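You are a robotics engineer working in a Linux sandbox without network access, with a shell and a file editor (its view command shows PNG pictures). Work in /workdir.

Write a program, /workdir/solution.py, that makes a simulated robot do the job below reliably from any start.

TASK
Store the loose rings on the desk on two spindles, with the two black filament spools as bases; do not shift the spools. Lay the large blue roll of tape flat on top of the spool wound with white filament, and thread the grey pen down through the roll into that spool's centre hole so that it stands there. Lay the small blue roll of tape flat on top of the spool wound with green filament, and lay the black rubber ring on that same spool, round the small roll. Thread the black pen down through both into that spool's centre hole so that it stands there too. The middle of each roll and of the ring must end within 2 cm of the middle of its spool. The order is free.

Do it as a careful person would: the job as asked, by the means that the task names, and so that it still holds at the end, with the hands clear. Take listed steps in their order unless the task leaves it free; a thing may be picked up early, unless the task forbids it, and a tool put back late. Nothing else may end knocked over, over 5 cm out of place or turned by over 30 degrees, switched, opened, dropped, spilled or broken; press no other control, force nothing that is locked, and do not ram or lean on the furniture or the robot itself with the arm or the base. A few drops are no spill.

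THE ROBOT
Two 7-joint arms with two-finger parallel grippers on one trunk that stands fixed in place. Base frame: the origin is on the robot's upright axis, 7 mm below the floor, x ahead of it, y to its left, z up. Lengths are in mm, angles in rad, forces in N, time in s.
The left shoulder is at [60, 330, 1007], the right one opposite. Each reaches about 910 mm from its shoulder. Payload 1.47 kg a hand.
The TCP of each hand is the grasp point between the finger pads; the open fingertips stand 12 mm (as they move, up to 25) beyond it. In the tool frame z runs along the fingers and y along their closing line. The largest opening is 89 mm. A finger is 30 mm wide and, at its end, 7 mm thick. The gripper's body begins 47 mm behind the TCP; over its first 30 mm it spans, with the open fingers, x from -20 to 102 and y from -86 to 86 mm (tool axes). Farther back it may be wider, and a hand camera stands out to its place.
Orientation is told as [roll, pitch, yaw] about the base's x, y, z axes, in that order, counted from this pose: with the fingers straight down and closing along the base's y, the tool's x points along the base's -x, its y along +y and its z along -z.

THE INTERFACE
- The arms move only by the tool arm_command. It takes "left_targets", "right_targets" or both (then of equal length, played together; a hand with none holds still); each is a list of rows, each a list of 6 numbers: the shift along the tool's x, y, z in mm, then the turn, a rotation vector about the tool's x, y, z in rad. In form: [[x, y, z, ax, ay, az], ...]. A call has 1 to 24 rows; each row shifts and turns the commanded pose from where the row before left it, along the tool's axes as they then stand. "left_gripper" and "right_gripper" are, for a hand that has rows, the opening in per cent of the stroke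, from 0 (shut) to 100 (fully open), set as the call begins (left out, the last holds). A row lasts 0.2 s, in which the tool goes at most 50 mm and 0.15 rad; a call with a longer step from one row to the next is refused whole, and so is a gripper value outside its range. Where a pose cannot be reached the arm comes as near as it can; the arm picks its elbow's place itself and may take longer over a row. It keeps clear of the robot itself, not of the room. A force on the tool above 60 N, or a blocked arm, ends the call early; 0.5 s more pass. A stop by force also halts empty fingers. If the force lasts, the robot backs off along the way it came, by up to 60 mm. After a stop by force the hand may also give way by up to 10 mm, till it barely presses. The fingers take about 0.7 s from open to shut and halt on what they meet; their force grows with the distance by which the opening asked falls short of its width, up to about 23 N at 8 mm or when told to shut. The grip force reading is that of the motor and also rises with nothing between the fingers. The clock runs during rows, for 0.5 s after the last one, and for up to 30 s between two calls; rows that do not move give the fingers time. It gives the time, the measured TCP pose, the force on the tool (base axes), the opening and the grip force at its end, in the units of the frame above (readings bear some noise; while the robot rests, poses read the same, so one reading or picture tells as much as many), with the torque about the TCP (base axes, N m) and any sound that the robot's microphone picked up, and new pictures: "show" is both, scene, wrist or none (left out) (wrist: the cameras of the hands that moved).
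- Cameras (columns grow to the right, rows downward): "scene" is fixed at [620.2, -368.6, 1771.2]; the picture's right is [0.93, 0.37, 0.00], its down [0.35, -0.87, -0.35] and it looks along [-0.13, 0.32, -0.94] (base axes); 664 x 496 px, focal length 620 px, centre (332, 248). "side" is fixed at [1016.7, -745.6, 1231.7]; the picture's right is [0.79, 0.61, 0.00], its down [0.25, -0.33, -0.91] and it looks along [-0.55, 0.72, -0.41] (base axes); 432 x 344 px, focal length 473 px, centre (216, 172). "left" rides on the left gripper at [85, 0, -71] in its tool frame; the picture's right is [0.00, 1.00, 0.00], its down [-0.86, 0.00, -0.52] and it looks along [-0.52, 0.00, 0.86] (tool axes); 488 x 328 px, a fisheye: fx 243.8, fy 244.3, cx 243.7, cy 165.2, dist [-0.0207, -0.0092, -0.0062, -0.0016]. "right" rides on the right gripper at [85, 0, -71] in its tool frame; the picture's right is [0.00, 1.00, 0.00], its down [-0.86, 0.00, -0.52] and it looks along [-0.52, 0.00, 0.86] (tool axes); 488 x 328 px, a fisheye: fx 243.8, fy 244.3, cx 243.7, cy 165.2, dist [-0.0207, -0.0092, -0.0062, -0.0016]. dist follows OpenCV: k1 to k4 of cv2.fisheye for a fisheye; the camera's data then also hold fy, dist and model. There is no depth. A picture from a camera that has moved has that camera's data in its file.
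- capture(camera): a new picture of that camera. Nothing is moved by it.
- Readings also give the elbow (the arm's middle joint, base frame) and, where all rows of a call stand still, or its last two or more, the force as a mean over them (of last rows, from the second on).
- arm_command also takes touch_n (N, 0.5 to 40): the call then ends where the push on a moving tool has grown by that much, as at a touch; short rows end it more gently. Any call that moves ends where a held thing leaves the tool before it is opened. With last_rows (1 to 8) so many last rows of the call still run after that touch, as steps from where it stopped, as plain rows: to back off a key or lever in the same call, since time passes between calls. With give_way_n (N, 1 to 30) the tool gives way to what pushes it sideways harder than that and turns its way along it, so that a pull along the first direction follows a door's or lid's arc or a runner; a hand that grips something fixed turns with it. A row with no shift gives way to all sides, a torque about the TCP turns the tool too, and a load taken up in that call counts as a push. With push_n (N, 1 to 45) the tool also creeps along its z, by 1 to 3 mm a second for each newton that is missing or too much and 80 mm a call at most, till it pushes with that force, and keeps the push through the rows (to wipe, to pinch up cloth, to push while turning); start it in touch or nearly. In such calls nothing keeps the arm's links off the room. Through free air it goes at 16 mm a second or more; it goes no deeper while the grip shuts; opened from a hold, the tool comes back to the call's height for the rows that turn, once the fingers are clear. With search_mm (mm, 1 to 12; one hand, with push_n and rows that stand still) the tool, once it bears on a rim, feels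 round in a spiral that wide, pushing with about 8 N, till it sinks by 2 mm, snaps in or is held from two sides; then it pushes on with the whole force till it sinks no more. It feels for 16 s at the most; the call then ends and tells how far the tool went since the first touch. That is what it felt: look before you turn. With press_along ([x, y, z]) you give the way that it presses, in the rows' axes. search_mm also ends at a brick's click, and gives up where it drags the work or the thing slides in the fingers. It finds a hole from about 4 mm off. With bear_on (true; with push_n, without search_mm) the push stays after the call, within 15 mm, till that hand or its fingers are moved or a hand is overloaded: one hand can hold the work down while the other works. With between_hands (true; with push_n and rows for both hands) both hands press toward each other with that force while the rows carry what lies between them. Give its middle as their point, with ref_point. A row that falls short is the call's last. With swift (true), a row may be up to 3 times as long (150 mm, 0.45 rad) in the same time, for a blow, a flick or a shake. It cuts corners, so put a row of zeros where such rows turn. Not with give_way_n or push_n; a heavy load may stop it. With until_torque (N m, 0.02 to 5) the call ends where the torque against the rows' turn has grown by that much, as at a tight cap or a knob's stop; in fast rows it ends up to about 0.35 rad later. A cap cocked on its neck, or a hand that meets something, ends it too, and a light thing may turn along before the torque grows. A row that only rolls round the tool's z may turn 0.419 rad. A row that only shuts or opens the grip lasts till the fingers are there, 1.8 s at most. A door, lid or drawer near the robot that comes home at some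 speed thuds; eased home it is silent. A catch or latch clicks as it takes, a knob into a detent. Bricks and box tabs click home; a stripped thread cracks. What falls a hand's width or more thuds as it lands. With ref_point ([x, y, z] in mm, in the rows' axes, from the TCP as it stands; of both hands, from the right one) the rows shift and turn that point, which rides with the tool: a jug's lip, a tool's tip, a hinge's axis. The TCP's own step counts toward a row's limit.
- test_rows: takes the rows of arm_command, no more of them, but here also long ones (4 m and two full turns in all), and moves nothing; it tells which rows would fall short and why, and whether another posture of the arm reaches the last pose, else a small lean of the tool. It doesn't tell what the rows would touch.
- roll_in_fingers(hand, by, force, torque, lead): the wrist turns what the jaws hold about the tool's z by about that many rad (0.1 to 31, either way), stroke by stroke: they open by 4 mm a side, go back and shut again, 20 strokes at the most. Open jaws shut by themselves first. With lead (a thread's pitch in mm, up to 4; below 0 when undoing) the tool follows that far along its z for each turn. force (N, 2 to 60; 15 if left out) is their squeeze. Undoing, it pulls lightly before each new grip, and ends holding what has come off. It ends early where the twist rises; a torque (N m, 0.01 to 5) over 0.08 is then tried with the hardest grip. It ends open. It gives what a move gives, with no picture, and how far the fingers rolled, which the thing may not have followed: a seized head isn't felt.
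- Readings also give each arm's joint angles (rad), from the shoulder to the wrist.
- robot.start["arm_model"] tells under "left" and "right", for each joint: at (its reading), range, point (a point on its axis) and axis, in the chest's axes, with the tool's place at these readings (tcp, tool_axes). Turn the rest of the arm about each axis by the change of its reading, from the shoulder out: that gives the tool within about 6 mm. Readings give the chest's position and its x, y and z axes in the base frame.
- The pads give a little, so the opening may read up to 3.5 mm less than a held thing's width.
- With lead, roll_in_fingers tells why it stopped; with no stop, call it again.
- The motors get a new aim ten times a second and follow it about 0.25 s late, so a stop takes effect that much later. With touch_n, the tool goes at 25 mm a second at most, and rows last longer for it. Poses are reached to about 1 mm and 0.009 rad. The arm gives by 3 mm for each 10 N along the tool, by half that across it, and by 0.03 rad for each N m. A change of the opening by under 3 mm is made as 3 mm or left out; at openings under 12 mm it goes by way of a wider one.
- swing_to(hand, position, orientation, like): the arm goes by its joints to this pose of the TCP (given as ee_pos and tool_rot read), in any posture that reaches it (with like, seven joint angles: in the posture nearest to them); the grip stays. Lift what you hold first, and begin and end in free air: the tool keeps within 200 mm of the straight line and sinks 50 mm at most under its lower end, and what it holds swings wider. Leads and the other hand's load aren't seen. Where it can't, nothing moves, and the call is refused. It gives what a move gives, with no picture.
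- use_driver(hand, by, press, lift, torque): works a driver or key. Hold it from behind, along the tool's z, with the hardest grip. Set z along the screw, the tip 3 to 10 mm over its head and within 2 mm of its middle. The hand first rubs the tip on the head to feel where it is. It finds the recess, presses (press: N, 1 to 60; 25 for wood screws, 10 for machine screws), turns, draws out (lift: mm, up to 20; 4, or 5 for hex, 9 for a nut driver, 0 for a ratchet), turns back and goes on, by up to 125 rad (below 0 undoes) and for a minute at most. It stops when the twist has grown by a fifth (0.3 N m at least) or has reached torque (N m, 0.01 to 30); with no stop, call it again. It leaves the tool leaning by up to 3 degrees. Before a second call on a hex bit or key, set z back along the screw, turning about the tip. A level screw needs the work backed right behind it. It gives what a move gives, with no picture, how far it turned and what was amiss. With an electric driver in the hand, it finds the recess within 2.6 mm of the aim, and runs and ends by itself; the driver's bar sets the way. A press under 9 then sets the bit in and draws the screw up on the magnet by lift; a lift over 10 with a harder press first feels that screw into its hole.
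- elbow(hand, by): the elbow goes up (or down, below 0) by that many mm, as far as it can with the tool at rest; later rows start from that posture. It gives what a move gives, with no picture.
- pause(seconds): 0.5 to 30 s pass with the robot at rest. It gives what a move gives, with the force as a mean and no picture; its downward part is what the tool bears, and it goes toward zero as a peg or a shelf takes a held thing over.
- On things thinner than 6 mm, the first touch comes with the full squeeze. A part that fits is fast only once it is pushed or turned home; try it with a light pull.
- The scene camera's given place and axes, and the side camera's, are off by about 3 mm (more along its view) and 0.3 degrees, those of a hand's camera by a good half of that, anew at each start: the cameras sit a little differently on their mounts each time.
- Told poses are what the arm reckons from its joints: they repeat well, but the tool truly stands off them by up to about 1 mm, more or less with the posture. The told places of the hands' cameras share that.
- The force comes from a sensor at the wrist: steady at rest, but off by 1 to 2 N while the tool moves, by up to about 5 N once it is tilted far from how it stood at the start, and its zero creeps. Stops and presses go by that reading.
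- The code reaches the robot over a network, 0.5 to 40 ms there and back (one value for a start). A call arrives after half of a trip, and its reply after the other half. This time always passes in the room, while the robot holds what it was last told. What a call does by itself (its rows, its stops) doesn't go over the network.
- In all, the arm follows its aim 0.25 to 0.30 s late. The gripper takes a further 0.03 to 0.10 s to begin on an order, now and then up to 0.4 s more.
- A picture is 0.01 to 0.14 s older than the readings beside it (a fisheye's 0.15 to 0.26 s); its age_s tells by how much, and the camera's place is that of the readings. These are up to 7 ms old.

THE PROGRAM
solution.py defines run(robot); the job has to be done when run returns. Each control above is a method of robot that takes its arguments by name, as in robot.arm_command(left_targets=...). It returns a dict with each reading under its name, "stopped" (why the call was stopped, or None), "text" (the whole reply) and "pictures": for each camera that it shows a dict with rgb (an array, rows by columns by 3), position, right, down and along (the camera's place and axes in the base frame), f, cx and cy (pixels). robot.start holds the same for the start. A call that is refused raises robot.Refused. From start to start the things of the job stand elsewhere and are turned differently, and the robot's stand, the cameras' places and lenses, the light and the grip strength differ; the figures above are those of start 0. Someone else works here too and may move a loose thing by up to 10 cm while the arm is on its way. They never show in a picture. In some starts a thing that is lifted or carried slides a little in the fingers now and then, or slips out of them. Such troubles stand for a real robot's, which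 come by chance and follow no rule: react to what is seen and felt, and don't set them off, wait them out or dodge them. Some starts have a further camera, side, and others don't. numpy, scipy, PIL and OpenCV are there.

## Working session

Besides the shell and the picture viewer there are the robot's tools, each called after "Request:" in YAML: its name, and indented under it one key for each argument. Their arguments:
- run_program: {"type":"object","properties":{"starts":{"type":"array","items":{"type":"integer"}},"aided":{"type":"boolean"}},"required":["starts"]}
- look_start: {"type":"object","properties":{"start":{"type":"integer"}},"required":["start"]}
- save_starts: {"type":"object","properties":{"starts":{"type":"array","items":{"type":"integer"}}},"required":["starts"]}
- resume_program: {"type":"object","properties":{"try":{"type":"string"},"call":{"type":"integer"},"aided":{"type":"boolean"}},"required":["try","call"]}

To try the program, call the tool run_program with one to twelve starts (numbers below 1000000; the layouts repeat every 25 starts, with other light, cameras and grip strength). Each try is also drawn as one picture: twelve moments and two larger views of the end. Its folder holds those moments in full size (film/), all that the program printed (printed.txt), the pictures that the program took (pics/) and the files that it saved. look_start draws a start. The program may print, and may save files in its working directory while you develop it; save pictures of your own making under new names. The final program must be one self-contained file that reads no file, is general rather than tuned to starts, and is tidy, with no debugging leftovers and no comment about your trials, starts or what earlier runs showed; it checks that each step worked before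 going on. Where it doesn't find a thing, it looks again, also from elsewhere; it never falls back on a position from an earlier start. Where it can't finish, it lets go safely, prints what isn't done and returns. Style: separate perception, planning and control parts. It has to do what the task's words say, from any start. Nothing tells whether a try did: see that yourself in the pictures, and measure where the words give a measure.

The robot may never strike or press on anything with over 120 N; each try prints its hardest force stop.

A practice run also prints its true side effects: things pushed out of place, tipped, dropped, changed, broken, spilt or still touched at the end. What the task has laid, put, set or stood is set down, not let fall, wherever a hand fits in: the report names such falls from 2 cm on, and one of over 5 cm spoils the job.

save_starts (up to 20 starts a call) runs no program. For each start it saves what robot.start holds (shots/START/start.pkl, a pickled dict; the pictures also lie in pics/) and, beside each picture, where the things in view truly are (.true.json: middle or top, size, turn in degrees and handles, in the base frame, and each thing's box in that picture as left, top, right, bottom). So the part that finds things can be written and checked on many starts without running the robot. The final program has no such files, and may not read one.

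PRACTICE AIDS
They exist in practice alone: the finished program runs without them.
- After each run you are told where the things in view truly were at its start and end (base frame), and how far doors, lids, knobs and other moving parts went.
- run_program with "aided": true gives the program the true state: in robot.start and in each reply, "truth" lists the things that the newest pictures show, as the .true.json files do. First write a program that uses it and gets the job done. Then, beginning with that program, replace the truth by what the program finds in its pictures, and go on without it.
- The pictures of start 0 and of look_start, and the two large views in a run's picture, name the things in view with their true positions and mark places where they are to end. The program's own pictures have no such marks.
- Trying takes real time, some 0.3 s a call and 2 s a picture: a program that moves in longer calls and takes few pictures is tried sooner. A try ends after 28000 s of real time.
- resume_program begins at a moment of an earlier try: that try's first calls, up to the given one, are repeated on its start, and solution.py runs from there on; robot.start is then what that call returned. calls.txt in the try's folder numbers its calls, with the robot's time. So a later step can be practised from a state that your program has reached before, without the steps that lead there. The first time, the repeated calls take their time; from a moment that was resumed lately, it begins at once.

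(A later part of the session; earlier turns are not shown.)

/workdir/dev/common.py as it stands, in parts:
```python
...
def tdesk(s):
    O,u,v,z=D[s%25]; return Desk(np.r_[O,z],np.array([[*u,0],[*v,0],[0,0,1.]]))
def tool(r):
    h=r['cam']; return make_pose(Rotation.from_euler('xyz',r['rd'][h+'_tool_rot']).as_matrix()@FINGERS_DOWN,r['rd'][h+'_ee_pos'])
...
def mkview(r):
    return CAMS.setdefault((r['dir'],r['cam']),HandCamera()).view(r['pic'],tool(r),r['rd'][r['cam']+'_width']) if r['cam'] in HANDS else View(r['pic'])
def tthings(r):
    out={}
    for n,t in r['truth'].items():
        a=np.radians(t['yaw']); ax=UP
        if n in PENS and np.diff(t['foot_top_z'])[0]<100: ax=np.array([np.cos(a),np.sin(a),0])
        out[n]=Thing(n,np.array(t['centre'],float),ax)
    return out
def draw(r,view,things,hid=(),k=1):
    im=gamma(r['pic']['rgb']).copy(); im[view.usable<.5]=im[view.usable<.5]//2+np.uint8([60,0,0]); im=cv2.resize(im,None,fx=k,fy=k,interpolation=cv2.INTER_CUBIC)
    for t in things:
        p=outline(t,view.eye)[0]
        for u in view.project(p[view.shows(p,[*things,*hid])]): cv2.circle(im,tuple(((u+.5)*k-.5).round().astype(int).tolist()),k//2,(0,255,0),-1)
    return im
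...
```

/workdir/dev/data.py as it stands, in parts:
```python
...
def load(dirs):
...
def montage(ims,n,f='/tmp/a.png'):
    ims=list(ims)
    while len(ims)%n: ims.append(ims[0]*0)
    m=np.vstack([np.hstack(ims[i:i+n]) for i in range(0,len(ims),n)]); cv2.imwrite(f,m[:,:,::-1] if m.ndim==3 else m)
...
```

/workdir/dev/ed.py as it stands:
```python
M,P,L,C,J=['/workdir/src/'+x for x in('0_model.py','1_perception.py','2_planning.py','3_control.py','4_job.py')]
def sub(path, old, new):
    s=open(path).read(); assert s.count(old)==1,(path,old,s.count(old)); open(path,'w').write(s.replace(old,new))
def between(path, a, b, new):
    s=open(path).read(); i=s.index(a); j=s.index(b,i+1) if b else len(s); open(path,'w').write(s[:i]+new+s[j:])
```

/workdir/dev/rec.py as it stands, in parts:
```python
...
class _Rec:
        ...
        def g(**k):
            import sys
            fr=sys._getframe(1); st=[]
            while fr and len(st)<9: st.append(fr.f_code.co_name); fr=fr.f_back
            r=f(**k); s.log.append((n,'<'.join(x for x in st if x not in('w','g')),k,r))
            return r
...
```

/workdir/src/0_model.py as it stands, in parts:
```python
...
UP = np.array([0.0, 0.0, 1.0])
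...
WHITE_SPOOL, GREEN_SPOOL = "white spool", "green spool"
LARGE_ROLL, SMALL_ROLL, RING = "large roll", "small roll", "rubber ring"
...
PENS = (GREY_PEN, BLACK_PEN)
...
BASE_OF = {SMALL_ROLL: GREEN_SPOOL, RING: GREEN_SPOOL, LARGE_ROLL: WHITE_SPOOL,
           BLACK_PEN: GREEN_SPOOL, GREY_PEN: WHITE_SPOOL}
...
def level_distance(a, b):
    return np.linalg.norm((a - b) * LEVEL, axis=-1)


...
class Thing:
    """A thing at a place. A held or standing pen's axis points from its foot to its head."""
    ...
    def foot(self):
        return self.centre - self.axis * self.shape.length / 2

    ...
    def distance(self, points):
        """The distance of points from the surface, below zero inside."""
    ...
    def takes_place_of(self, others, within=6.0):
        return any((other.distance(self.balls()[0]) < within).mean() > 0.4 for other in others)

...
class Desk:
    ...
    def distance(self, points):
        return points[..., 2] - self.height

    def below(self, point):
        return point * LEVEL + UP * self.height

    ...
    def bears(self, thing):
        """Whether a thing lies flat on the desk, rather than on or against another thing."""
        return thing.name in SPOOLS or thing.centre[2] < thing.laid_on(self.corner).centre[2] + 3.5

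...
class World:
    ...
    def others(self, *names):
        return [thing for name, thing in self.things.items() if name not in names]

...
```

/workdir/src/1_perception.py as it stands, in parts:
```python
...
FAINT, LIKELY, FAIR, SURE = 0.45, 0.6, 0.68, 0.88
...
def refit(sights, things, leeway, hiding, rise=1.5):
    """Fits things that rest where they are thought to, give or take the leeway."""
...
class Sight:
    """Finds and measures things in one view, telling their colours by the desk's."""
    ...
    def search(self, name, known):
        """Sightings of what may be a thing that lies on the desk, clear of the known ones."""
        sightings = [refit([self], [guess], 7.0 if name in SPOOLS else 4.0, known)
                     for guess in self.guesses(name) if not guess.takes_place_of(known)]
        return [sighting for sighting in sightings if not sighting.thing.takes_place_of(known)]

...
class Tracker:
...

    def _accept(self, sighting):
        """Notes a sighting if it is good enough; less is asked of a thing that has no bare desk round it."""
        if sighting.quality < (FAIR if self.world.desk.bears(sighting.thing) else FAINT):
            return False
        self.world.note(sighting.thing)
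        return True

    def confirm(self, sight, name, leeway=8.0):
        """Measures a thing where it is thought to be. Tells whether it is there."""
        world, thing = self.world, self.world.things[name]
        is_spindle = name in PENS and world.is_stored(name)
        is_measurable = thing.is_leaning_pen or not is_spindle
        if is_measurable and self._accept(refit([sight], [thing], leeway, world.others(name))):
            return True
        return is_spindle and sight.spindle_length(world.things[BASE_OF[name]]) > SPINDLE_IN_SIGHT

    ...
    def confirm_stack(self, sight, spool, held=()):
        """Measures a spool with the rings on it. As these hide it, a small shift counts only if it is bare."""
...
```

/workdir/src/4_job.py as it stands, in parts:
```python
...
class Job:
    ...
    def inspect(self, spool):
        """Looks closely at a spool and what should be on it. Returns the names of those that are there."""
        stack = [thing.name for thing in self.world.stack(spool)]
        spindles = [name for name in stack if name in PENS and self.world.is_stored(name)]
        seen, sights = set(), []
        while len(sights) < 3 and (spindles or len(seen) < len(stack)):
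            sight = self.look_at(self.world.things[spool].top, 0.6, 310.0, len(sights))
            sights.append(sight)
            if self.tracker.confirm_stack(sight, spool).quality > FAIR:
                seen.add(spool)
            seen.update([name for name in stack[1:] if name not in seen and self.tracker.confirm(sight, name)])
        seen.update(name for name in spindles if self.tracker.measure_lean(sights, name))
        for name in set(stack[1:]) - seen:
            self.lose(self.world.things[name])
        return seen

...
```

```bash
cd /workdir && export OMP_NUM_THREADS=1 && cat > /tmp/x.py <<'E'
import sys; sys.path.insert(0,'/workdir/dev')
from common import *
R=load(['runs/035_start66']); ims=[]
for r in R:
    if r['i']>80: break
    v=mkview(r)
    if r['i'] in (41,44,65): ims.append(draw(r,v,[tthings(r)[RING]]))
montage(ims,3)
E
python3 /tmp/x.py
cat > dev/t_ready.py <<'E'
# lies_ready: quality where the thing is, and where it would be thought to be had it been moved
import sys; sys.path.insert(0,'/workdir/dev')
from common import *
from collections import defaultdict
tq=defaultdict(list); fq=defaultdict(list); rng=np.random.default_rng(1)
for d in sys.argv[1:]:
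    for r in load([d]):
        if 'lies_ready' not in r['tag']: continue
        T=tthings(r); dk=tdesk(r['s']); dk.corner[2]=T[WHITE_SPOOL].foot[2]; p=tool(r)[:3,3]
        n=min(BASE_OF,key=lambda n:T[n].distance(dk.below(p)+UP*8)); t=T[n]; S=Sight(mkview(r),dk); oth=[x for m,x in T.items() if m!=n]
        if t.distance(dk.below(p)+UP*8)>25: continue
        tq[n].append(refit([S],[t],3.,oth).quality)
        for k in range(3):
            a=rng.uniform(0,7); g=Thing(n,t.centre+rng.uniform(15,100)*np.array([np.cos(a),np.sin(a),0]),t.axis)
            x=refit([S],[g],3.,oth)
            if not g.takes_place_of(oth): fq[n].append(x.quality*(level_distance(x.thing.centre,g.centre)<7))
for n in tq: print(n,len(tq[n]),'true lowest',np.sort(tq[n])[:6].round(2),'false highest',len(fq[n]),np.sort(fq[n])[::-1][:8].round(2))
E
(python3 dev/t_ready.py runs/032_start15* & python3 dev/t_ready.py runs/032_start16* runs/035_start66; wait)
```

```text
small roll 12 true lowest [0.95 0.96 0.97 0.98 0.98 1.  ] false highest 36 [0.27 0.26 0.2  0.2  0.17 0.13 0.09 0.08]
rubber ring 30 true lowest [0.57 0.57 0.62 0.63 0.63 0.64] false highest 90 [0.52 0.39 0.38 0.3  0.27 0.24 0.18 0.18]
large roll 12 true lowest [0.91 0.91 0.93 0.95 0.95 0.95] false highest 36 [0.25 0.24 0.24 0.22 0.2  0.18 0.17 0.14]
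black pen 16 true lowest [0.92 0.94 0.95 0.97 0.97 0.98] false highest 48 [0.78 0.77 0.14 0.03 0.02 0.01 0.01 0.01]
grey pen 14 true lowest [0.94 0.95 0.95 0.96 0.96 0.96] false highest 41 [0.71 0.3  0.15 0.12 0.11 0.05 0.05 0.05]
small roll 18 true lowest [0.94 0.96 0.96 0.97 0.97 0.98] false highest 52 [0.28 0.24 0.16 0.16 0.15 0.11 0.1  0.1 ]
rubber ring 14 true lowest [0.81 0.88 0.89 0.89 0.9  0.92] false highest 42 [0.42 0.39 0.25 0.14 0.13 0.11 0.1  0.09]
large roll 16 true lowest [0.89 0.9  0.93 0.93 0.94 0.94] false highest 48 [0.36 0.33 0.32 0.3  0.21 0.19 0.13 0.12]
black pen 20 true lowest [0.87 0.88 0.94 0.95 0.96 0.96] false highest 57 [0.91 0.84 0.71 0.54 0.29 0.25 0.1  0.1 ]
grey pen 16 true lowest [0.87 0.87 0.89 0.9  0.9  0.92] false highest 48 [0.8  0.73 0.54 0.44 0.34 0.11 0.11 0.05]
```

View /tmp/a.png

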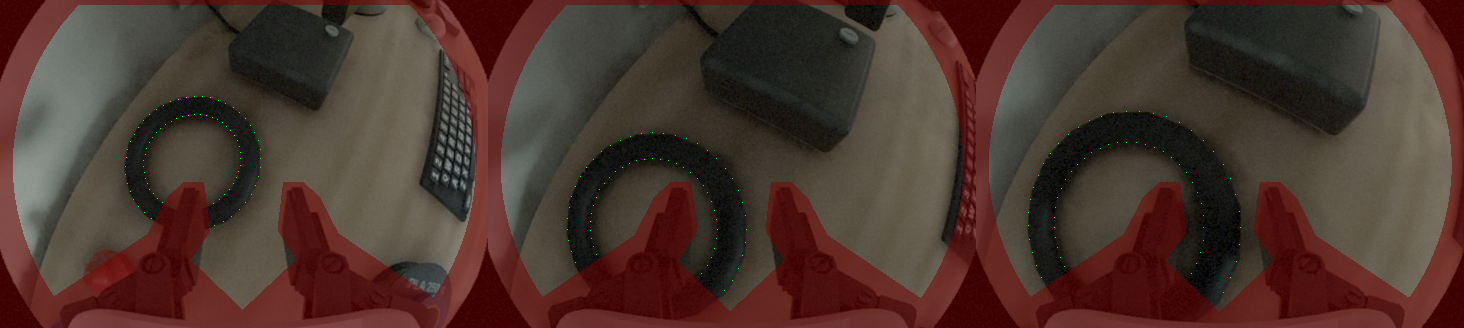

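```bash
cd /workdir && export OMP_NUM_THREADS=1 && python3 - <<'E'
exec(open('dev/ed.py').read())
sub(P,'''    def _accept(self, sighting):''','''    def _accept(self, sighting, enough=FAIR):''')
sub(P,'''(FAIR if self.world.desk.bears(sighting.thing) else FAINT)''','''(enough if self.world.desk.bears(sighting.thing) else FAINT)''')
sub(P,'''        is_measurable = thing.is_leaning_pen or not is_spindle
        if is_measurable and self._accept(refit([sight], [thing], leeway, world.others(name))):
''','''        is_measurable, enough = thing.is_leaning_pen or not is_spindle, LIKELY if name in PENS else FAINT
        if is_measurable and self._accept(refit([sight], [thing], leeway, world.others(name)), enough):
''')
E
awk 'length>120' src/*
# weakest margins of the other checks over recent recordings
python3 - <<'E'
import re,glob,numpy as np
from collections import defaultdict
Q=defaultdict(list)
for f in glob.glob('/workdir/runs/029_*/trace.txt')+glob.glob('/workdir/runs/03[25]_*/trace.txt'):
    Ls=open(f).read().split('\n'); s=f.split('start')[1].split('/')[0]
    for a,b in zip(Ls,Ls[1:]):
        m=re.search(r'<([a-z ]+)\[.*?, ([\d.]+)\].* v([\d.]+) e([\d.]+) c([\d.]+)>',a)
        if m:
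            v,e,c=map(float,m.groups()[2:]); q=e*np.clip((c+.2)/.8,0,1)*min(1,v/.4); fn=a.split()[1]
            Q[(b.split()[1] if fn=='_accept' else fn,m[1],'up' if float(m[2])>775 else '')].append((round(float(q),2),s))
for k in sorted(Q): print(k,len(Q[k]),*['%.2f(%s)'%x for x in sorted(Q[k])[:5]])
E
```

```text
('_spindle_sightings', 'black pen', 'up') 18 0.34(153) 0.35(156) 0.37(161) 0.41(164) 0.42(153)
('_spindle_sightings', 'grey pen', 'up') 16 0.63(41) 0.64(164) 0.67(157) 0.68(151) 0.68(154)
('confirm', 'black pen', '') 86 0.00(78) 0.24(76) 0.43(88) 0.52(153) 0.52(78)
('confirm', 'black pen', 'up') 2 0.85(78) 0.85(78)
('confirm', 'grey pen', '') 90 0.00(78) 0.71(80) 0.87(151) 0.88(153) 0.89(159)
('confirm', 'large roll', '') 79 0.02(89) 0.87(78) 0.89(151) 0.90(151) 0.91(164)
('confirm', 'large roll', 'up') 68 0.89(161) 0.91(153) 0.91(88) 0.92(151) 0.92(160)
('confirm', 'rubber ring', '') 76 0.57(66) 0.57(66) 0.62(66) 0.63(66) 0.64(66)
('confirm', 'rubber ring', 'up') 69 0.63(157) 0.65(66) 0.66(161) 0.67(152) 0.67(41)
('confirm', 'small roll', '') 61 0.01(85) 0.94(157) 0.95(66) 0.95(75) 0.95(80)
('confirm', 'small roll', 'up') 73 0.89(89) 0.91(151) 0.92(75) 0.94(152) 0.94(164)
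('confirm_stack', 'green spool', '') 169 0.72(88) 0.73(80) 0.75(89) 0.76(162) 0.76(164)
('confirm_stack', 'white spool', '') 135 0.66(164) 0.70(159) 0.72(161) 0.75(91) 0.76(89)
('locate', 'black pen', '') 84 0.29(78) 0.74(89) 0.83(157) 0.89(164) 0.94(152)
('locate', 'black pen', 'up') 1 0.84(78)
('locate', 'green spool', '') 28 0.87(80) 0.93(154) 0.94(160) 0.95(16) 0.95(89)
('locate', 'grey pen', '') 77 0.86(160) 0.86(160) 0.87(164) 0.88(161) 0.88(78)
('locate', 'large roll', '') 66 0.95(80) 0.95(89) 0.96(159) 0.96(164) 0.96(87)
('locate', 'rubber ring', '') 76 0.77(66) 0.78(66) 0.78(66) 0.80(66) 0.82(66)
('locate', 'small roll', '') 62 0.96(87) 0.99(85) 1.00(151) 1.00(151) 1.00(152)
('locate', 'white spool', '') 28 0.97(16) 0.98(154) 0.98(156) 0.98(80) 0.99(163)
('measure_lean', 'black pen', 'up') 18 0.35(156) 0.37(161) 0.41(164) 0.42(153) 0.42(160)
('measure_lean', 'grey pen', 'up') 16 0.63(41) 0.64(164) 0.67(157) 0.68(151) 0.68(154)
('pinpoint', 'black pen', '') 9 0.94(79) 0.95(161) 0.96(161) 0.97(153) 0.98(152)
('pinpoint', 'black pen', 'up') 1 0.99(78)
('pinpoint', 'grey pen', '') 2 0.87(153) 0.95(160)
('pinpoint', 'large roll', '') 1 1.00(157)
('pinpoint', 'rubber ring', '') 4 0.99(66) 1.00(162) 1.00(162) 1.00(78)
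('pinpoint', 'small roll', '') 2 1.00(153) 1.00(157)
('refit', 'black pen', '') 177 0.00(78) 0.01(78) 0.06(88) 0.11(75) 0.12(78)
('refit', 'black pen', 'up') 3 0.84(78) 0.85(78) 0.85(78)
('refit', 'green spool', '') 91 0.10(76) 0.11(88) 0.15(77) 0.17(79) 0.19(75)
('refit', 'grey pen', '') 80 0.00(78) 0.01(78) 0.06(88) 0.11(75) 0.12(78)
('refit', 'large roll', '') 64 0.00(89) 0.02(89) 0.27(89) 0.87(78) 0.91(80)
('refit', 'large roll', 'up') 29 0.91(88) 0.92(87) 0.94(78) 0.94(78) 0.94(82)
('refit', 'rubber ring', '') 56 0.86(80) 0.88(79) 0.88(88) 0.89(76) 0.90(75)
('refit', 'rubber ring', 'up') 32 0.00(78) 0.00(78) 0.00(78) 0.67(80) 0.67(88)
('refit', 'small roll', '') 53 0.01(85) 0.03(85) 0.30(85) 0.95(75) 0.95(80)
('refit', 'small roll', 'up') 30 0.89(89) 0.92(75) 0.94(76) 0.94(78) 0.96(78)
('refit', 'white spool', '') 90 0.10(76) 0.11(88) 0.15(77) 0.17(79) 0.19(75)
```

```bash
cd /workdir && export OMP_NUM_THREADS=1 && python3 - <<'E'
exec(open('dev/ed.py').read())
sub(J,"self.tracker.confirm_stack(sight, spool).quality > FAIR","self.tracker.confirm_stack(sight, spool).quality > LIKELY")
E
ls runs/033_start16/pics/*.png | sed 's/.*\///;s/.png//' | tail -28 | tr '\n' ' '; sed -n '238,282p' runs/033_start16/calls.txt | cut -c1-70
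```

```text
235_left 239_left 243_left 248_left 251_left 261_left 268_right 272_right 277_right 283_right 292_right 303_right 308_left 311_left 316_left 323_left 327_left 338_left 340_scene 343_right 346_right 349_right 352_right 356_right 359_right 362_right 365_right 368_right 238 368.0 s pause
239 368.0 s capture
240 369.8 s arm_command
241 371.8 s arm_command
242 372.9 s arm_command
243 373.9 s pause
244 373.9 s capture
245 375.6 s arm_command
246 376.5 s arm_command
247 377.8 s arm_command
248 381.4 s arm_command
249 382.4 s pause
250 382.4 s capture
251 386.7 s arm_command
252 387.9 s arm_command
253 389.1 s arm_command
254 390.2 s arm_command
255 391.6 s arm_command
256 393.5 s arm_command
257 394.5 s pause
258 394.5 s capture
259 395.8 s arm_command
260 401.2 s arm_command
261 401.9 s arm_command
262 403.7 s arm_command
263 404.6 s arm_command
264 406.6 s pause
265 407.8 s arm_command
266 410.3 s arm_command
267 411.3 s pause
268 411.3 s capture
269 413.7 s swing_to
270 416.1 s swing_to
271 417.7 s arm_command
272 418.7 s pause
273 418.7 s capture
274 420.6 s arm_command
275 421.6 s pause
276 421.6 s capture
277 423.6 s arm_command
278 425.4 s arm_command
279 426.6 s arm_command
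280 427.6 s pause
281 427.6 s capture
282 429.2 s arm_command
```

```bash
cd /workdir && cat dev/build.sh && dev/build.sh final && awk 'length>120' src/* && wc -l solution.py src/* && python -c "import ast;ast.parse(open('solution.py').read())" && ls runs | tail -20
```

```text
#!/bin/sh
cd /workdir
cat src/0_model.py src/1_perception.py src/2_planning.py src/3_control.py src/4_job.py > solution.py
[ "$1" = final ] || cat dev/rec.py >> solution.py
python3 -m py_compile solution.py
  1866 solution.py
   368 src/0_model.py
   577 src/1_perception.py
   503 src/2_planning.py
   111 src/3_control.py
   307 src/4_job.py
  3732 total
032_start159
032_start160
032_start161
032_start162
032_start163
032_start164
033_start15
033_start16
033_start17
033_start18
033_start19
033_start20
033_start21
033_start22
033_start23
033_start24
035_start16
035_start41
035_start66
035_start91
```

```bash
cd /workdir && cat src/0_model.py
```

```text
"""Stores two rolls of tape and a rubber ring on two filament spools, with a pen as each spindle.

The parts, in order: the model of the workplace, perception, planning, control and the job.
Lengths are in mm and angles in rad; a pose is a 4 x 4 matrix in the base frame.
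"""
from contextlib import suppress
from dataclasses import dataclass, field, replace
from functools import lru_cache
from itertools import product

import cv2
import numpy as np
from scipy import ndimage
from scipy.spatial.distance import cdist
from scipy.spatial.transform import Rotation

# ======================================================================================
# Model of the workplace
# ======================================================================================

HANDS = ("left", "right")
UP = np.array([0.0, 0.0, 1.0])
LEVEL = np.array([1.0, 1.0, 0.0])
TCP = np.zeros(3)
FINGERS_DOWN = np.diag([-1.0, 1.0, -1.0])
FULL_OPENING = 89.0
FINGER_WIDTH = 30.0
CAMERA_PLACE = np.array([85.0, 0.0, -71.0])


@dataclass(frozen=True)
class Shape:
    """A round body: the radii of its bore and its outside, its length, its edges' radius."""
    inner: float
    outer: float
    length: float
    rounding: float = 0.0


WHITE_SPOOL, GREEN_SPOOL = "white spool", "green spool"
LARGE_ROLL, SMALL_ROLL, RING = "large roll", "small roll", "rubber ring"
GREY_PEN, BLACK_PEN, TOY = "grey pen", "black pen", "red toy"
SPOOLS = (WHITE_SPOOL, GREEN_SPOOL)
ROLLS = (LARGE_ROLL, SMALL_ROLL)
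PENS = (GREY_PEN, BLACK_PEN)
SPOOL_SHAPE = Shape(15.5, 59.5, 40.0)
PEN_SHAPE = Shape(0.0, 4.6, 140.0)
SHAPES = {
    WHITE_SPOOL: SPOOL_SHAPE, GREEN_SPOOL: SPOOL_SHAPE, GREY_PEN: PEN_SHAPE, BLACK_PEN: PEN_SHAPE,
    LARGE_ROLL: Shape(38.0, 56.0, 25.0), SMALL_ROLL: Shape(17.0, 31.0, 19.0),
    RING: Shape(49.4, 68.6, 19.2, 9.6), TOY: Shape(0.0, 30.0, 54.0),
}
# What goes on which spool, in working order: the pens come last, as they stand in the way.
BASE_OF = {SMALL_ROLL: GREEN_SPOOL, RING: GREEN_SPOOL, LARGE_ROLL: WHITE_SPOOL,
           BLACK_PEN: GREEN_SPOOL, GREY_PEN: WHITE_SPOOL}
CENTRED = 15.0
SPINDLE_PLAY = 28.0
# The share by which a grip shortens the rubber ring along the closing line.
RING_SQUASH = 0.08

USUAL_DESK_HEIGHT = 740.0
DESK_DEPTH = 550.0
WORK_AREA_LENGTH = 500.0
# Keep-out boxes round the fittings, in the frame of the desk as it is found in the pictures:
# along the desk from its free end, forward from its back edge, up from its top.
KEEP_OUT = {
    "wall": ((-3000, -3000, -800), (3000, -12, 2000)),
    "clothes": ((-3000, -100, 150), (-240, 45, 2000)),
    "keyboard": ((508, 335, 0), (850, 475, 20)),
    "computer": ((512, 70, 0), (670, 210, 55)),
    "monitor": ((580, 110, 50), (1300, 230, 520)),
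    "chair back": ((520, 780, -800), (1400, 1500, 400)),
}


class Setback(Exception):
    """A step did not work out; the job looks again and may try anew."""


class Slip(Setback):
    """A thing has left the fingers or no longer sits well in them."""


def unit(vectors):
    return vectors / np.maximum(np.linalg.norm(vectors, axis=-1, keepdims=True), 1e-9)


def turn(axis, angle):
    """The rotation matrix about a unit axis; several angles give several matrices."""
    x, y, z = axis
    cross = np.array([[0.0, -z, y], [z, 0.0, -x], [-y, x, 0.0]])
    angle = np.asarray(angle, float)[..., None, None]
    return np.eye(3) + np.sin(angle) * cross + (1 - np.cos(angle)) * (cross @ cross)


def angle_between(a, b):
    return float(np.arccos(np.clip(a @ b, -1.0, 1.0)))


def least_turn(a, b):
    """The smallest rotation that lays one axis along another, whichever way they point."""
    b = b if a @ b >= 0 else -b
    return turn(unit(np.cross(a, b)), angle_between(a, b))


def level_distance(a, b):
    return np.linalg.norm((a - b) * LEVEL, axis=-1)


def across(axis):
    """Two unit vectors that are square to the axis and to each other."""
    first = unit(np.cross(axis, [0.0, 1.0, 0.0] if abs(axis[2]) > 0.7 else UP))
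    return first, np.cross(axis, first)


def spokes(axis, count):
    """Unit vectors spread evenly round an axis."""
    first, second = across(axis)
    angles = np.arange(count)[:, None] * 2 * np.pi / count
    return np.cos(angles) * first + np.sin(angles) * second


def make_pose(rotation, position):
    pose = np.zeros(np.shape(rotation)[:-2] + (4, 4))
    pose[..., :3, :3], pose[..., :3, 3], pose[..., 3, 3] = rotation, position, 1.0
    return pose


def shifted(pose, shift):
    return make_pose(pose[..., :3, :3], pose[..., :3, 3] + shift)


def apply(pose, points):
    """Carries points (N x 3) out of a pose's frame; several poses give several sets."""
    return points @ np.swapaxes(pose[..., :3, :3], -1, -2) + pose[..., None, :3, 3]


def pose_step(start, end):
    """The shift and the rotation vector that lead from one pose to another, in the first's axes."""
    step = np.linalg.inv(start) @ end
    return step[:3, 3], Rotation.from_matrix(step[:3, :3]).as_rotvec()


def straight_line(start, end, stride, twist, pivot=TCP, eased=False):
    """Poses from start (left out) to end, in steps of at most stride mm of the pivot and twist rad."""
    to_pivot, from_pivot = make_pose(np.eye(3), pivot), make_pose(np.eye(3), -pivot)
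    shift, spin = pose_step(start @ to_pivot, end @ to_pivot)
    steps = max(np.linalg.norm(shift) / stride, np.linalg.norm(spin) / twist)
    rows = np.arange(max(1, int(np.ceil(steps))) + 2 * eased) + 1
    paces = np.minimum(np.minimum(rows, rows[::-1]), 3 if eased else 1)
    share = np.cumsum(paces)[:, None] / paces.sum()
    return start @ to_pivot @ make_pose(Rotation.from_rotvec(share * spin).as_matrix(), share * shift) @ from_pivot


@dataclass(frozen=True, eq=False)
class Thing:
    """A thing at a place. A held or standing pen's axis points from its foot to its head."""
    name: str
    centre: np.ndarray
    axis: np.ndarray

    @property
    def shape(self):
        return SHAPES[self.name]

    @property
    def top(self):
        return self.centre + self.axis * self.shape.length / 2

    @property
    def foot(self):
        return self.centre - self.axis * self.shape.length / 2

    @property
    def tilt(self):
        return float(np.arccos(min(1.0, abs(self.axis[2]))))

    @property
    def is_upright_pen(self):
        return self.name in PENS and self.tilt < 0.75

    @property
    def is_leaning_pen(self):
        return self.is_upright_pen and self.tilt > 0.15

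    def moved(self, pose):
        return Thing(self.name, pose[:3, :3] @ self.centre + pose[:3, 3], pose[:3, :3] @ self.axis)

    def laid_on(self, spot):
        """The thing lying flat with its middle over a spot."""
        if self.name in PENS:
            return Thing(self.name, spot + UP * self.shape.outer, unit(self.axis * LEVEL))
        return Thing(self.name, spot + UP * self.shape.length / 2, UP)

    def distance(self, points):
        """The distance of points from the surface, below zero inside."""
        shape, offset = self.shape, points - self.centre
        height = offset @ self.axis
        radius = np.sqrt(np.maximum(np.einsum("...i,...i", offset, offset) - height ** 2, 0.0))
        sideways = radius - shape.outer
        if shape.inner:
            sideways = np.maximum(sideways, shape.inner - radius)
        a, b = sideways + shape.rounding, np.abs(height) - shape.length / 2 + shape.rounding
        outside = np.hypot(np.maximum(a, 0.0), np.maximum(b, 0.0))
        return outside + np.minimum(np.maximum(a, b), 0.0) - shape.rounding

    def balls(self):
        """Centres and radii of balls that fill the thing."""
        shape = self.shape
        if not shape.inner:
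            return np.linspace(self.foot, self.top, 24), np.full(24, shape.outer)
        centres = self.centre + spokes(self.axis, 24) * (shape.inner + shape.outer) / 2
        return centres, np.full(24, shape.length / 2)

    def takes_place_of(self, others, within=6.0):
        return any((other.distance(self.balls()[0]) < within).mean() > 0.4 for other in others)

    def gap(self, other):
        centres, radii = self.balls()
        return (other.distance(centres) - radii).min()

    def rests_on(self, spool):
        return level_distance(self.centre, spool.centre) < spool.shape.outer and self.centre[2] > spool.top[2]


@dataclass
class Desk:
    """The desk top: the back corner of its free end, and its axes (rows: along, forward, up)."""
    corner: np.ndarray
    axes: np.ndarray

    @property
    def height(self):
        return self.corner[2]

    def from_base(self, points):
        return (points - self.corner) @ self.axes.T

    def to_base(self, points):
        return np.asarray(points, float) @ self.axes + self.corner

    def inset(self, points):
        """How far inside the top's edges points lie."""
        along, forward, _ = np.moveaxis(self.from_base(points), -1, 0)
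        return np.minimum(along, np.minimum(forward, DESK_DEPTH - forward))

    def distance(self, points):
        return points[..., 2] - self.height

    def below(self, point):
        return point * LEVEL + UP * self.height

    def fitting_distances(self, points):
        """How far outside each of the keep-out boxes points lie."""
        local = self.from_base(points)
        for low, high in KEEP_OUT.values():
            along, forward, up = np.moveaxis(np.maximum(np.subtract(low, local), np.subtract(local, high)), -1, 0)
            yield np.maximum(np.maximum(along, forward), up)

    def bears(self, thing):
        """Whether a thing lies flat on the desk, rather than on or against another thing."""
        return thing.name in SPOOLS or thing.centre[2] < thing.laid_on(self.corner).centre[2] + 3.5

    def quarters(self):
        """The middles of the work area's quarters."""
        shares = np.array([0.25, 0.75])
        return self.to_base(list(product(shares * WORK_AREA_LENGTH, shares * DESK_DEPTH, [0.0])))


@dataclass
class World:
    """What is known of the workplace at the moment; a thing that is held or lost is not in it."""
    desk: Desk
    things: dict = field(default_factory=dict)

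    def note(self, thing):
        self.things[thing.name] = thing

    def forget(self, name):
        self.things.pop(name, None)

    def others(self, *names):
        return [thing for name, thing in self.things.items() if name not in names]

    def set_desk_height(self, height):
        rise = UP * (height - self.desk.height)
        self.desk.corner = self.desk.corner + rise
        for thing in self.others():
            self.note(replace(thing, centre=thing.centre + rise))

    def goal(self, name):
        """The thing as it is to end."""
        spool = self.things[BASE_OF[name]]
        rest = spool.foot if name in PENS else spool.top
        return Thing(name, rest + UP * SHAPES[name].length / 2, UP)

    def spindle_poses(self, name):
        """The ways in which a pen can rest in its spool's hole: upright, or leaning on the highest narrow rim."""
        spool = self.things[BASE_OF[name]]
        rim = max(thing.top[2] for thing in self.stack(spool.name) if thing.name in (spool.name, SMALL_ROLL))
        slants = SPINDLE_PLAY * spokes(UP, 16)
        axes = unit(UP * (rim - spool.foot[2]) + slants)
        centres = spool.foot + (UP * PEN_SHAPE.outer - slants + axes * PEN_SHAPE.length) / 2
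        return [self.goal(name), *(Thing(name, centre, axis) for centre, axis in zip(centres, axes))]

    def stack(self, spool):
        """A spool and what is on it."""
        return [self.things[spool], *(thing for thing in self.others(spool) if thing.rests_on(self.things[spool]))]

    def base_under(self, thing):
        """The name of the spool that a thing rests on, or None."""
        return next((spool.name for spool in self.others() if spool.name in SPOOLS and thing.rests_on(spool)), None)

    def surface(self, spots):
        """Spots on the desk, each raised onto the flat thing that covers it."""
        heights = [np.where(thing.distance(spots * LEVEL + thing.centre * UP) < 0.0, thing.top[2], self.desk.height)
                   for thing in self.others(RING, TOY, *PENS)]
        return spots * LEVEL + UP * np.max(heights, 0)[..., None]

    def could_have_fallen_so(self, thing):
        """Whether a thing's middle is over what it touches, and it is neither sunk in that nor merely its twin."""
        others = self.others(thing.name)
        twins = [other for other in others if other.shape == thing.shape]
        centres, radii = thing.balls()
        contacts = centres[np.min([support.distance(centres) for support in (self.desk, *others)], 0) < radii + 8.0]
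        is_borne = len(contacts) > 0 and ((contacts - thing.centre) @ spokes(UP, 16).T).max(0).min() > -12.0
        is_sunk = thing.gap(self.desk) < -8.0 or thing.takes_place_of(others, 1.5)
        return is_borne and not is_sunk and not thing.takes_place_of(twins)

    def is_stored(self, name):
        thing, spool = self.things.get(name), self.things.get(BASE_OF[name])
        if not (thing and spool):
            return False
        if name in PENS:
            return thing.is_upright_pen and thing.distance(spool.top) < spool.shape.inner
        return thing.rests_on(spool) and thing.tilt < 0.1 and level_distance(thing.centre, spool.centre) < CENTRED


def fingertip_reach(opening):
    """How far the fingertips stand beyond the TCP: they swing on links of 55 mm."""
    return float(np.sqrt(55.0 ** 2 - (opening / 2 - 9.0) ** 2) - 30.0)


@lru_cache(maxsize=None)
def hand_balls(opening):
    """The hand's outline in the tool frame: centres, radii, and which belong to the fingers."""
    half, tip = opening / 2, fingertip_reach(opening)
    profile = ((0, 0), (7, 0), (7, 6), (12, 12), (12, 22), (13, 33), (16, 45))
    fingers = [(x, side * (half + out), tip - back, 0.0)
               for side, x, (out, back) in product((-1, 1), np.linspace(-15, 15, 5), profile)]
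    knuckles = ((half + 20, tip - 55), (half + 28, tip - 62), (48 + 0.34 * opening, -34 - 0.32 * opening))
    rest = [(x, side * y, z, 8.0) for side, x, (y, z) in product((-1, 1), (-6, 6), knuckles)]
    for z, depth in zip(np.linspace(-57, -141, 7), np.linspace(19, 29, 7)):
        rest += [(x, y, z, 11.0) for x, y in product((-depth, depth), np.linspace(-42, 42, 7))]
        rest += [(0.0, y, z, 12.0) for y in (-42, 0, 42)]
    rest += [(-54, y, z, 7.0) for y, z in product((-12, 0, 12), np.linspace(-80, -116, 4))]
    rest += [(92, 0, -81, 21.0), (70, 0, -95, 10.0), (52, 0, -107, 10.0)]
    rest += [(0, 0, z, 52.0) for z in (-165, -205, -245)]
    balls = np.array(fingers + rest, float)
    return balls[:, :3], balls[:, 3], np.arange(len(balls)) < len(fingers)


def lowest_fingertip(pose, opening):
    centres, _, is_finger = hand_balls(opening)
    tips = apply(pose, centres[is_finger])
    return tips[tips[:, 2].argmin()]
```

```bash
cd /workdir && sed -n 1,300p src/1_perception.py
```

```text
# ======================================================================================
# Perception
# ======================================================================================

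# Tones are mixes of log red, green and blue: lightness, warmth and greenness.
TONE_MIX = np.array([[1 / 3, 1 / 3, 1 / 3], [1.0, 0.0, -1.0], [-0.5, 1.0, -0.5]], np.float32)
FISHEYE_FIELD = 1.0
CORE_THICKNESS = 3.0
MAP_CELL = 2.0
FAINT, LIKELY, FAIR, SURE = 0.45, 0.6, 0.68, 0.88
SPINDLE_IN_SIGHT = 8.0
BLACK_SHADE = -0.42


def ramp(values, low, high):
    return np.clip((values - low) / (high - low), 0.0, 1.0)


def sample(image, pixels):
    """The image's values at pixels (N x 2 or M x N x 2), zero outside it."""
    grid = pixels.reshape(-1, *pixels.shape[-2:]).astype(np.float32)
    return cv2.remap(image, grid, None, cv2.INTER_LINEAR).reshape(pixels.shape[:-1] + image.shape[2:])


class View:
    """A picture and its camera."""

    def __init__(self, picture):
        self.eye = np.array(picture["position"], float)
        self.axes = np.array([picture["right"], picture["down"], picture["along"]], float)
        self.focal = np.array([picture["f"], picture.get("fy", picture["f"])])
        self.middle = np.array([picture["cx"], picture["cy"]])
        self.distortion = [*picture["dist"][::-1], 1.0] if picture.get("model") == "fisheye" else None
        rgb = picture["rgb"].astype(np.float32)
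        self.tones = np.log(cv2.GaussianBlur(rgb, (0, 0), 0.8) + 6.0) @ TONE_MIX.T
        self.usable = self._usable_part(rgb.shape[:2])
        self.coarse_edges, self.fine_edges = (self._edge_tensor(rgb, blur) for blur in (1.8, 0.9))

    def _usable_part(self, size):
        usable = np.pad(np.ones(np.subtract(size, 4), np.float32), 2)
        if self.distortion:
            offsets = (np.moveaxis(np.indices(size)[::-1], 0, -1) - self.middle) / self.focal
            usable[np.linalg.norm(offsets, axis=-1) > np.polyval(self.distortion, FISHEYE_FIELD)] = 0.0
        return usable

    def _edge_tensor(self, rgb, blur):
        """Products of the colours' slopes (xx, xy, yy), in units of the picture's grain."""
        down, right = np.gradient(np.log(cv2.GaussianBlur(rgb, (0, 0), blur) + 40.0), axis=(0, 1))
        slopes = [slope @ (TONE_MIX.T * np.float32([1.0, 0.9, 0.6])) for slope in (right, down)]
        tensor = np.stack([(slopes[i] * slopes[j]).sum(-1) for i, j in ((0, 0), (0, 1), (1, 1))], -1)
        grain = np.median((tensor[..., 0] + tensor[..., 2])[self.usable > 0])
        return tensor / np.float32(max(grain, (0.005 / blur) ** 2))

    def project(self, points):
        local = (points - self.eye) @ self.axes.T
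        if self.distortion:
            radius = np.maximum(np.hypot(local[..., 0], local[..., 1]), 1e-6)
            angle = np.minimum(np.arctan2(radius, local[..., 2]), 1.3)
            scale = angle * np.polyval(self.distortion, angle ** 2) / radius
        else:
            scale = 1 / np.maximum(local[..., 2], 1.0)
        return local[..., :2] * scale[..., None] * self.focal + self.middle

    def shows(self, points, things=()):
        """Which points are in the picture and not hidden behind one of the things."""
        shown = sample(self.usable, self.project(points)) > 0.99
        if things:
            rays = points + np.geomspace(2.0, 170.0, 30)[:, None, None] * unit(self.eye - points)
            for thing in things:
                shown &= thing.distance(rays).min(0) > -0.6
        return shown

    def normals(self, points, directions):
        """The normals, in the picture, of lines that run through the points in these directions."""
        return unit(self.project(points + directions) - self.project(points)) @ [[0, 1], [-1, 0]]

    def tones_at(self, points):
        return sample(self.tones, self.project(points))

    def edge_support(self, points, normals, coarse=False):
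        """From 0 to 1, how clearly edges run through the points, square to the normals in the picture."""
        xx, xy, yy = np.moveaxis(sample(self.coarse_edges if coarse else self.fine_edges, self.project(points)), -1, 0)
        x, y = np.moveaxis(normals, -1, 0)
        crosswise = np.maximum(xx * x * x + 2 * xy * x * y + yy * y * y, 0.0)
        strength = np.maximum(np.sqrt(crosswise) - np.sqrt(np.maximum(xx + yy - crosswise, 0.0)), 0.0)
        return strength / (strength + 5.0)


class HandCamera:
    """Makes views of a hand camera's pictures, in which the fingertips tell how it sits on its mount."""

    # The ends of a fingertip's edges: across the finger, outward from its pad, forward from its end.
    FINGERTIP_EDGES = np.array([
        [(15, 2.8, -1.7), (15, 6.2, -1.7)], [(15, 7.2, -2), (15, 7.2, -17)],
        [(15, 8, -19.5), (15, 10, -19.5)], [(15, 10.9, -22), (15, 10.9, -38)],
        [(-12, 0, -2), (12, 0, -2)], [(-14.2, 0, -4), (-14.2, 0, -30)]])

    def __init__(self):
        self.offsets = []

    def view(self, picture, tool_pose, opening):
        view = View(picture)
        offset, support = self._offset(view, tool_pose, opening)
        if support > 0.38:
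            self.offsets.append(offset)
        if self.offsets:
            view.eye += tool_pose[:3, :3] @ np.median(self.offsets, 0)
        self._leave_out_hand(view, tool_pose, opening)
        return view

    def _offset(self, view, tool_pose, opening):
        """The camera's offset from its told place, in the tool frame, and how well the picture bears it out."""
        edges = self.FINGERTIP_EDGES + [0.0, opening / 2, fingertip_reach(opening)]
        starts, ends = np.moveaxis(apply(tool_pose, np.concatenate([edges, edges * [1, -1, 1]])), 1, 0)
        points = np.concatenate(np.linspace(starts, ends, 6))
        normals = view.normals(points, np.tile(unit(ends - starts), (6, 1)))
        best = np.zeros(3)
        for step in (1.2, 0.3):
            trials = best + step * np.array(list(product(range(-5, 6), repeat=3)))
            support = view.edge_support(points - (trials @ tool_pose[:3, :3].T)[:, None], normals, step > 1).mean(1)
            best = trials[np.argmax(support - 0.0005 * (trials ** 2).sum(1))]
        return best, support.max()

    @staticmethod
    def _leave_out_hand(view, tool_pose, opening):
        centres, radii, is_finger = hand_balls(round(opening))
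        for side in (-1, 1):
            own = (side * centres[:, 1] >= 0) & (centres[:, 2] > CAMERA_PLACE[2] + 5.0)
            for part in (own & is_finger, own & (centres[:, 2] < 0.0)):
                rim = centres[part, None] + radii[part, None, None] * spokes(UP, 8)
                pixels = view.project(apply(tool_pose, rim.reshape(-1, 3)))
                cv2.fillConvexPoly(view.usable, cv2.convexHull(pixels.round().astype(np.int32)), 0.0)
        view.usable = cv2.erode(view.usable, np.ones((7, 7)))


def find_desk(view, height):
    """The desk is warmer and lighter than its surroundings, along two long edges and its free end."""
    ahead, leftward = np.meshgrid(np.arange(-200.0, 1400.0, 3.0), np.arange(-1100.0, 1100.0, 3.0), indexing="ij")
    points = np.dstack([ahead, leftward, np.full(ahead.shape, height)])
    woodiness = ndimage.gaussian_filter(view.tones_at(points) @ [0.3, 1.05, -0.7], 1.0)
    slopes = np.dstack(np.gradient(woodiness))
    steepness = np.linalg.norm(slopes, axis=-1)
    chosen = (steepness > 0.012) & ndimage.binary_erosion(view.shows(points), iterations=4)
    places, inward = points[chosen][:, :2], slopes[chosen] / (steepness[chosen, None] + 0.015)
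    offsets = np.arange(-1800.0, 1800.0, 2.0)

    def votes(normal, sign=1.0, among=True):
        weights = np.clip(sign * inward @ normal, 0.0, 1.0) ** 4 * among
        counts = np.bincount(((places @ normal - offsets[0]) / 2.0 + 0.5).astype(int), weights, len(offsets))
        return np.sqrt(ndimage.gaussian_filter1d(counts, 1.2))

    def frame(heading):
        along = np.array([np.cos(heading), np.sin(heading)])
        forward = np.array([along[1], -along[0]])
        front_votes = np.roll(ndimage.maximum_filter1d(votes(forward, -1.0), 15), -int(DESK_DEPTH / 2.0))
        sides = votes(forward) * front_votes
        back = offsets[sides.argmax()]
        inset = DESK_DEPTH / 2 - np.abs(places @ forward - back - DESK_DEPTH / 2)
        ends = votes(along, among=inset > 0)
        end = offsets[ends.argmax()]
        edge_run = (places @ along - end)[(np.abs(inset) < 12) & (np.abs(inward @ forward) > 0.6)]
        stops_there = (np.abs(edge_run - 150) < 150).sum() / ((np.abs(edge_run) < 300).sum() + 1)
        desk = Desk(np.r_[along * end + forward * back, height], np.array([[*along, 0.0], [*forward, 0.0], UP]))
        return sides.max() * ends.max() * stops_there, desk

    rough = max(np.radians(np.arange(0.0, 360.0, 0.8)), key=lambda heading: frame(heading)[0])
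    return max(map(frame, rough + np.radians(np.arange(-0.8, 0.9, 0.2))), key=lambda found: found[0])[1]


def map_points(desk, height):
    """The points of a level grid over the work area and its surroundings."""
    along, forward = np.meshgrid(np.arange(-90.0, WORK_AREA_LENGTH + 190.0, MAP_CELL),
                                 np.arange(-90.0, DESK_DEPTH + 90.0, MAP_CELL), indexing="ij")
    return desk.to_base(np.dstack([along, forward, np.full(along.shape, height)]))


def peaks(desk, scores, points, count):
    """The cells of a map, over the work area, that score highest, each higher than those round it."""
    in_area = (desk.inset(points) > -8.0) & (desk.from_base(points)[..., 0] < WORK_AREA_LENGTH + 60.0)
    in_area &= np.min(list(desk.fitting_distances(points)), 0) > 0.0
    scores = ndimage.gaussian_filter(scores, 0.7) * in_area
    cells = np.argwhere((scores > 0.25) & (scores == ndimage.maximum_filter(scores, 11)))
    return sorted(map(tuple, cells), key=lambda cell: -scores[cell])[:count]


def outline(thing, eye):
    """Points on a thing's edges as they appear from the eye, and the edges' directions there."""
    shape = thing.shape
    if thing.name in PENS:
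        side = unit(np.cross(thing.axis, eye - thing.centre))
        towards = np.cross(side, thing.axis)
        points = [np.linspace(thing.foot, thing.top, 36) + sign * shape.outer * side for sign in (-1, 1)]
        for end in (thing.foot, thing.top):
            bulge = -np.sign((eye - end) @ (end - thing.centre)) * 0.55 * shape.outer * towards
            points.append(end + bulge + np.linspace(-2.0, 2.0, 6)[:, None] * side)
        return np.concatenate(points), np.repeat([thing.axis, side], [72, 12], axis=0)
    outward = spokes(thing.axis, 48)
    tangents = np.cross(thing.axis, outward)
    if shape.rounding:
        core = thing.centre + outward * (shape.inner + shape.outer) / 2
        circles = [core + sign * shape.rounding * unit(np.cross(tangents, eye - core)) for sign in (-1, 1)]
    else:
        bore = shape.inner + CORE_THICKNESS * (thing.name in ROLLS)
        circles = [thing.top + shape.outer * outward, thing.foot + shape.outer * outward, thing.top + bore * outward]
    return np.concatenate(circles), np.tile(tangents, (len(circles), 1))


def face(thing, eye):
    """Points well within a thing's outline, on the surface that is turned to the eye."""
    shape = thing.shape
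    if thing.name in PENS:
        side = unit(np.cross(thing.axis, eye - thing.centre))
        return np.linspace(thing.foot, thing.top, 38)[1:-1] + shape.outer * np.cross(side, thing.axis)
    circle = spokes(thing.axis, 36) * (shape.inner + shape.outer + CORE_THICKNESS * (thing.name in ROLLS)) / 2
    if shape.rounding:
        return thing.centre + circle + shape.rounding * unit(eye - thing.centre - circle)
    return thing.top + circle


@dataclass(frozen=True)
class Sighting:
    """A thing as a picture shows it: the shares of it that are in view, that have edges, that have its colour."""
    thing: Thing
    motion: np.ndarray
    in_view: float
    edges: float
    colour: float

    @property
    def quality(self):
        return self.edges * ramp(self.colour, -0.2, 0.6) * min(1.0, self.in_view / 0.4)


def fit(sights, things, shift, twist=(0.0, 0.0, 0.0), frame=None, hiding=(), squash=0.0):
    """Moves the things as one until their outlines lie on the pictures' edges.

    Shift and twist say how far off they may be along and about the frame's axes, squash by what
    share they may be shortened along its y. The search draws motions at random, each round
    from the spread of the best ones of the round before.
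    """
    frame = make_pose(np.eye(3), things[0].centre) if frame is None else frame
    leeway, random = np.r_[shift, twist, squash / 2], np.random.default_rng(0)

    def motion(steps, rigid=False):
        steps = steps * leeway
        local = make_pose(Rotation.from_rotvec(steps[..., 3:6]).as_matrix(), steps[..., :3])
        if not rigid:
            local[..., 1, :] *= 1.0 - squash - steps[..., 6:]
        return frame @ local @ np.linalg.inv(frame)

    mean, trials = np.zeros(7), random.standard_normal((900, 7)) * (leeway > 0)
    for stage in range(12):
        current = motion(mean, rigid=True)
        moved, changes = [thing.moved(current) for thing in things], motion(trials) @ np.linalg.inv(current)
        support, colours = map(np.hstack, zip(*(sight.evidence(moved, hiding, changes, stage < 3) for sight in sights)))
        if support.shape[1] < 12 or not colours.size:
            return Sighting(moved[0], current, 0.0, 0.0, 0.0)
        best = trials[np.argsort(0.003 * (trials ** 2).sum(1) - support.mean(1) - 0.25 * colours.mean(1))[:20]]
        mean = best.mean(0)
        trials = np.r_[[mean], best, mean + 0.3 * random.standard_normal((200, 20)) @ (best - mean)]
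    return Sighting(moved[0], current, support.shape[1] / 84, ramp(support[0], 0.15, 0.35).mean(), colours[0].mean())


def refit(sights, things, leeway, hiding, rise=1.5):
    """Fits things that rest where they are thought to, give or take the leeway."""
    thing = things[0]
    twist = 0.008 * leeway if thing.name in PENS else 0.0
    sighting = fit(sights, things, (leeway, leeway, rise), (0.0, 0.0, twist), hiding=hiding)
    settling = make_pose(np.eye(3), UP * (thing.centre - sighting.thing.centre))
    return replace(sighting, thing=sighting.thing.moved(settling), motion=settling @ sighting.motion)


def fit_perched(guess, sight, sights, known):
    """Fits a thing that one of the sights shows where the guess lies, but that may lie higher and at a slant."""
    thing = refit([sight], [guess], 3.0, ()).thing
    thing = replace(thing, centre=thing.centre + 35.0 * unit(sight.view.eye - thing.centre))
    for slide, rise, lean, hiding in ((0.3, 28.0, 0.35, ()), (1.5, 9.0, 0.15, ()), (1.5, 3.0, 0.04, known)):
        ray = unit(sight.view.eye - thing.centre)
        if thing.name in PENS:
            side = unit(np.cross(ray, thing.axis))
            axes = (thing.axis, side, np.cross(thing.axis, side))
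            shift, twist = (3.0 if hiding else 25.0, slide, rise), (0.0, lean, slide / 70)
        else:
            axes = (*across(ray), ray)
            shift, twist = (rise / 3, rise / 3, rise), (lean, lean, 0.0)
        sighting = fit(sights, [thing], shift, twist, make_pose(np.transpose(axes), thing.centre), hiding)
        thing = sighting.thing
    return sighting


class Sight:
    """Finds and measures things in one view, telling their colours by the desk's."""

    def __init__(self, view, desk):
        self.view, self.desk = view, desk
        spots = desk.to_base(list(product(np.arange(20, 1100, 12), np.arange(20, DESK_DEPTH - 20, 12), [0])))
        wood = view.tones_at(spots)[view.shows(spots)]
        if len(wood) < 10:
            raise Setback("the desk is not in view")
        light, warmth, green = np.moveaxis(view.tones - np.median(wood[wood[:, 1] >= np.median(wood[:, 1])], 0), -1, 0)
```

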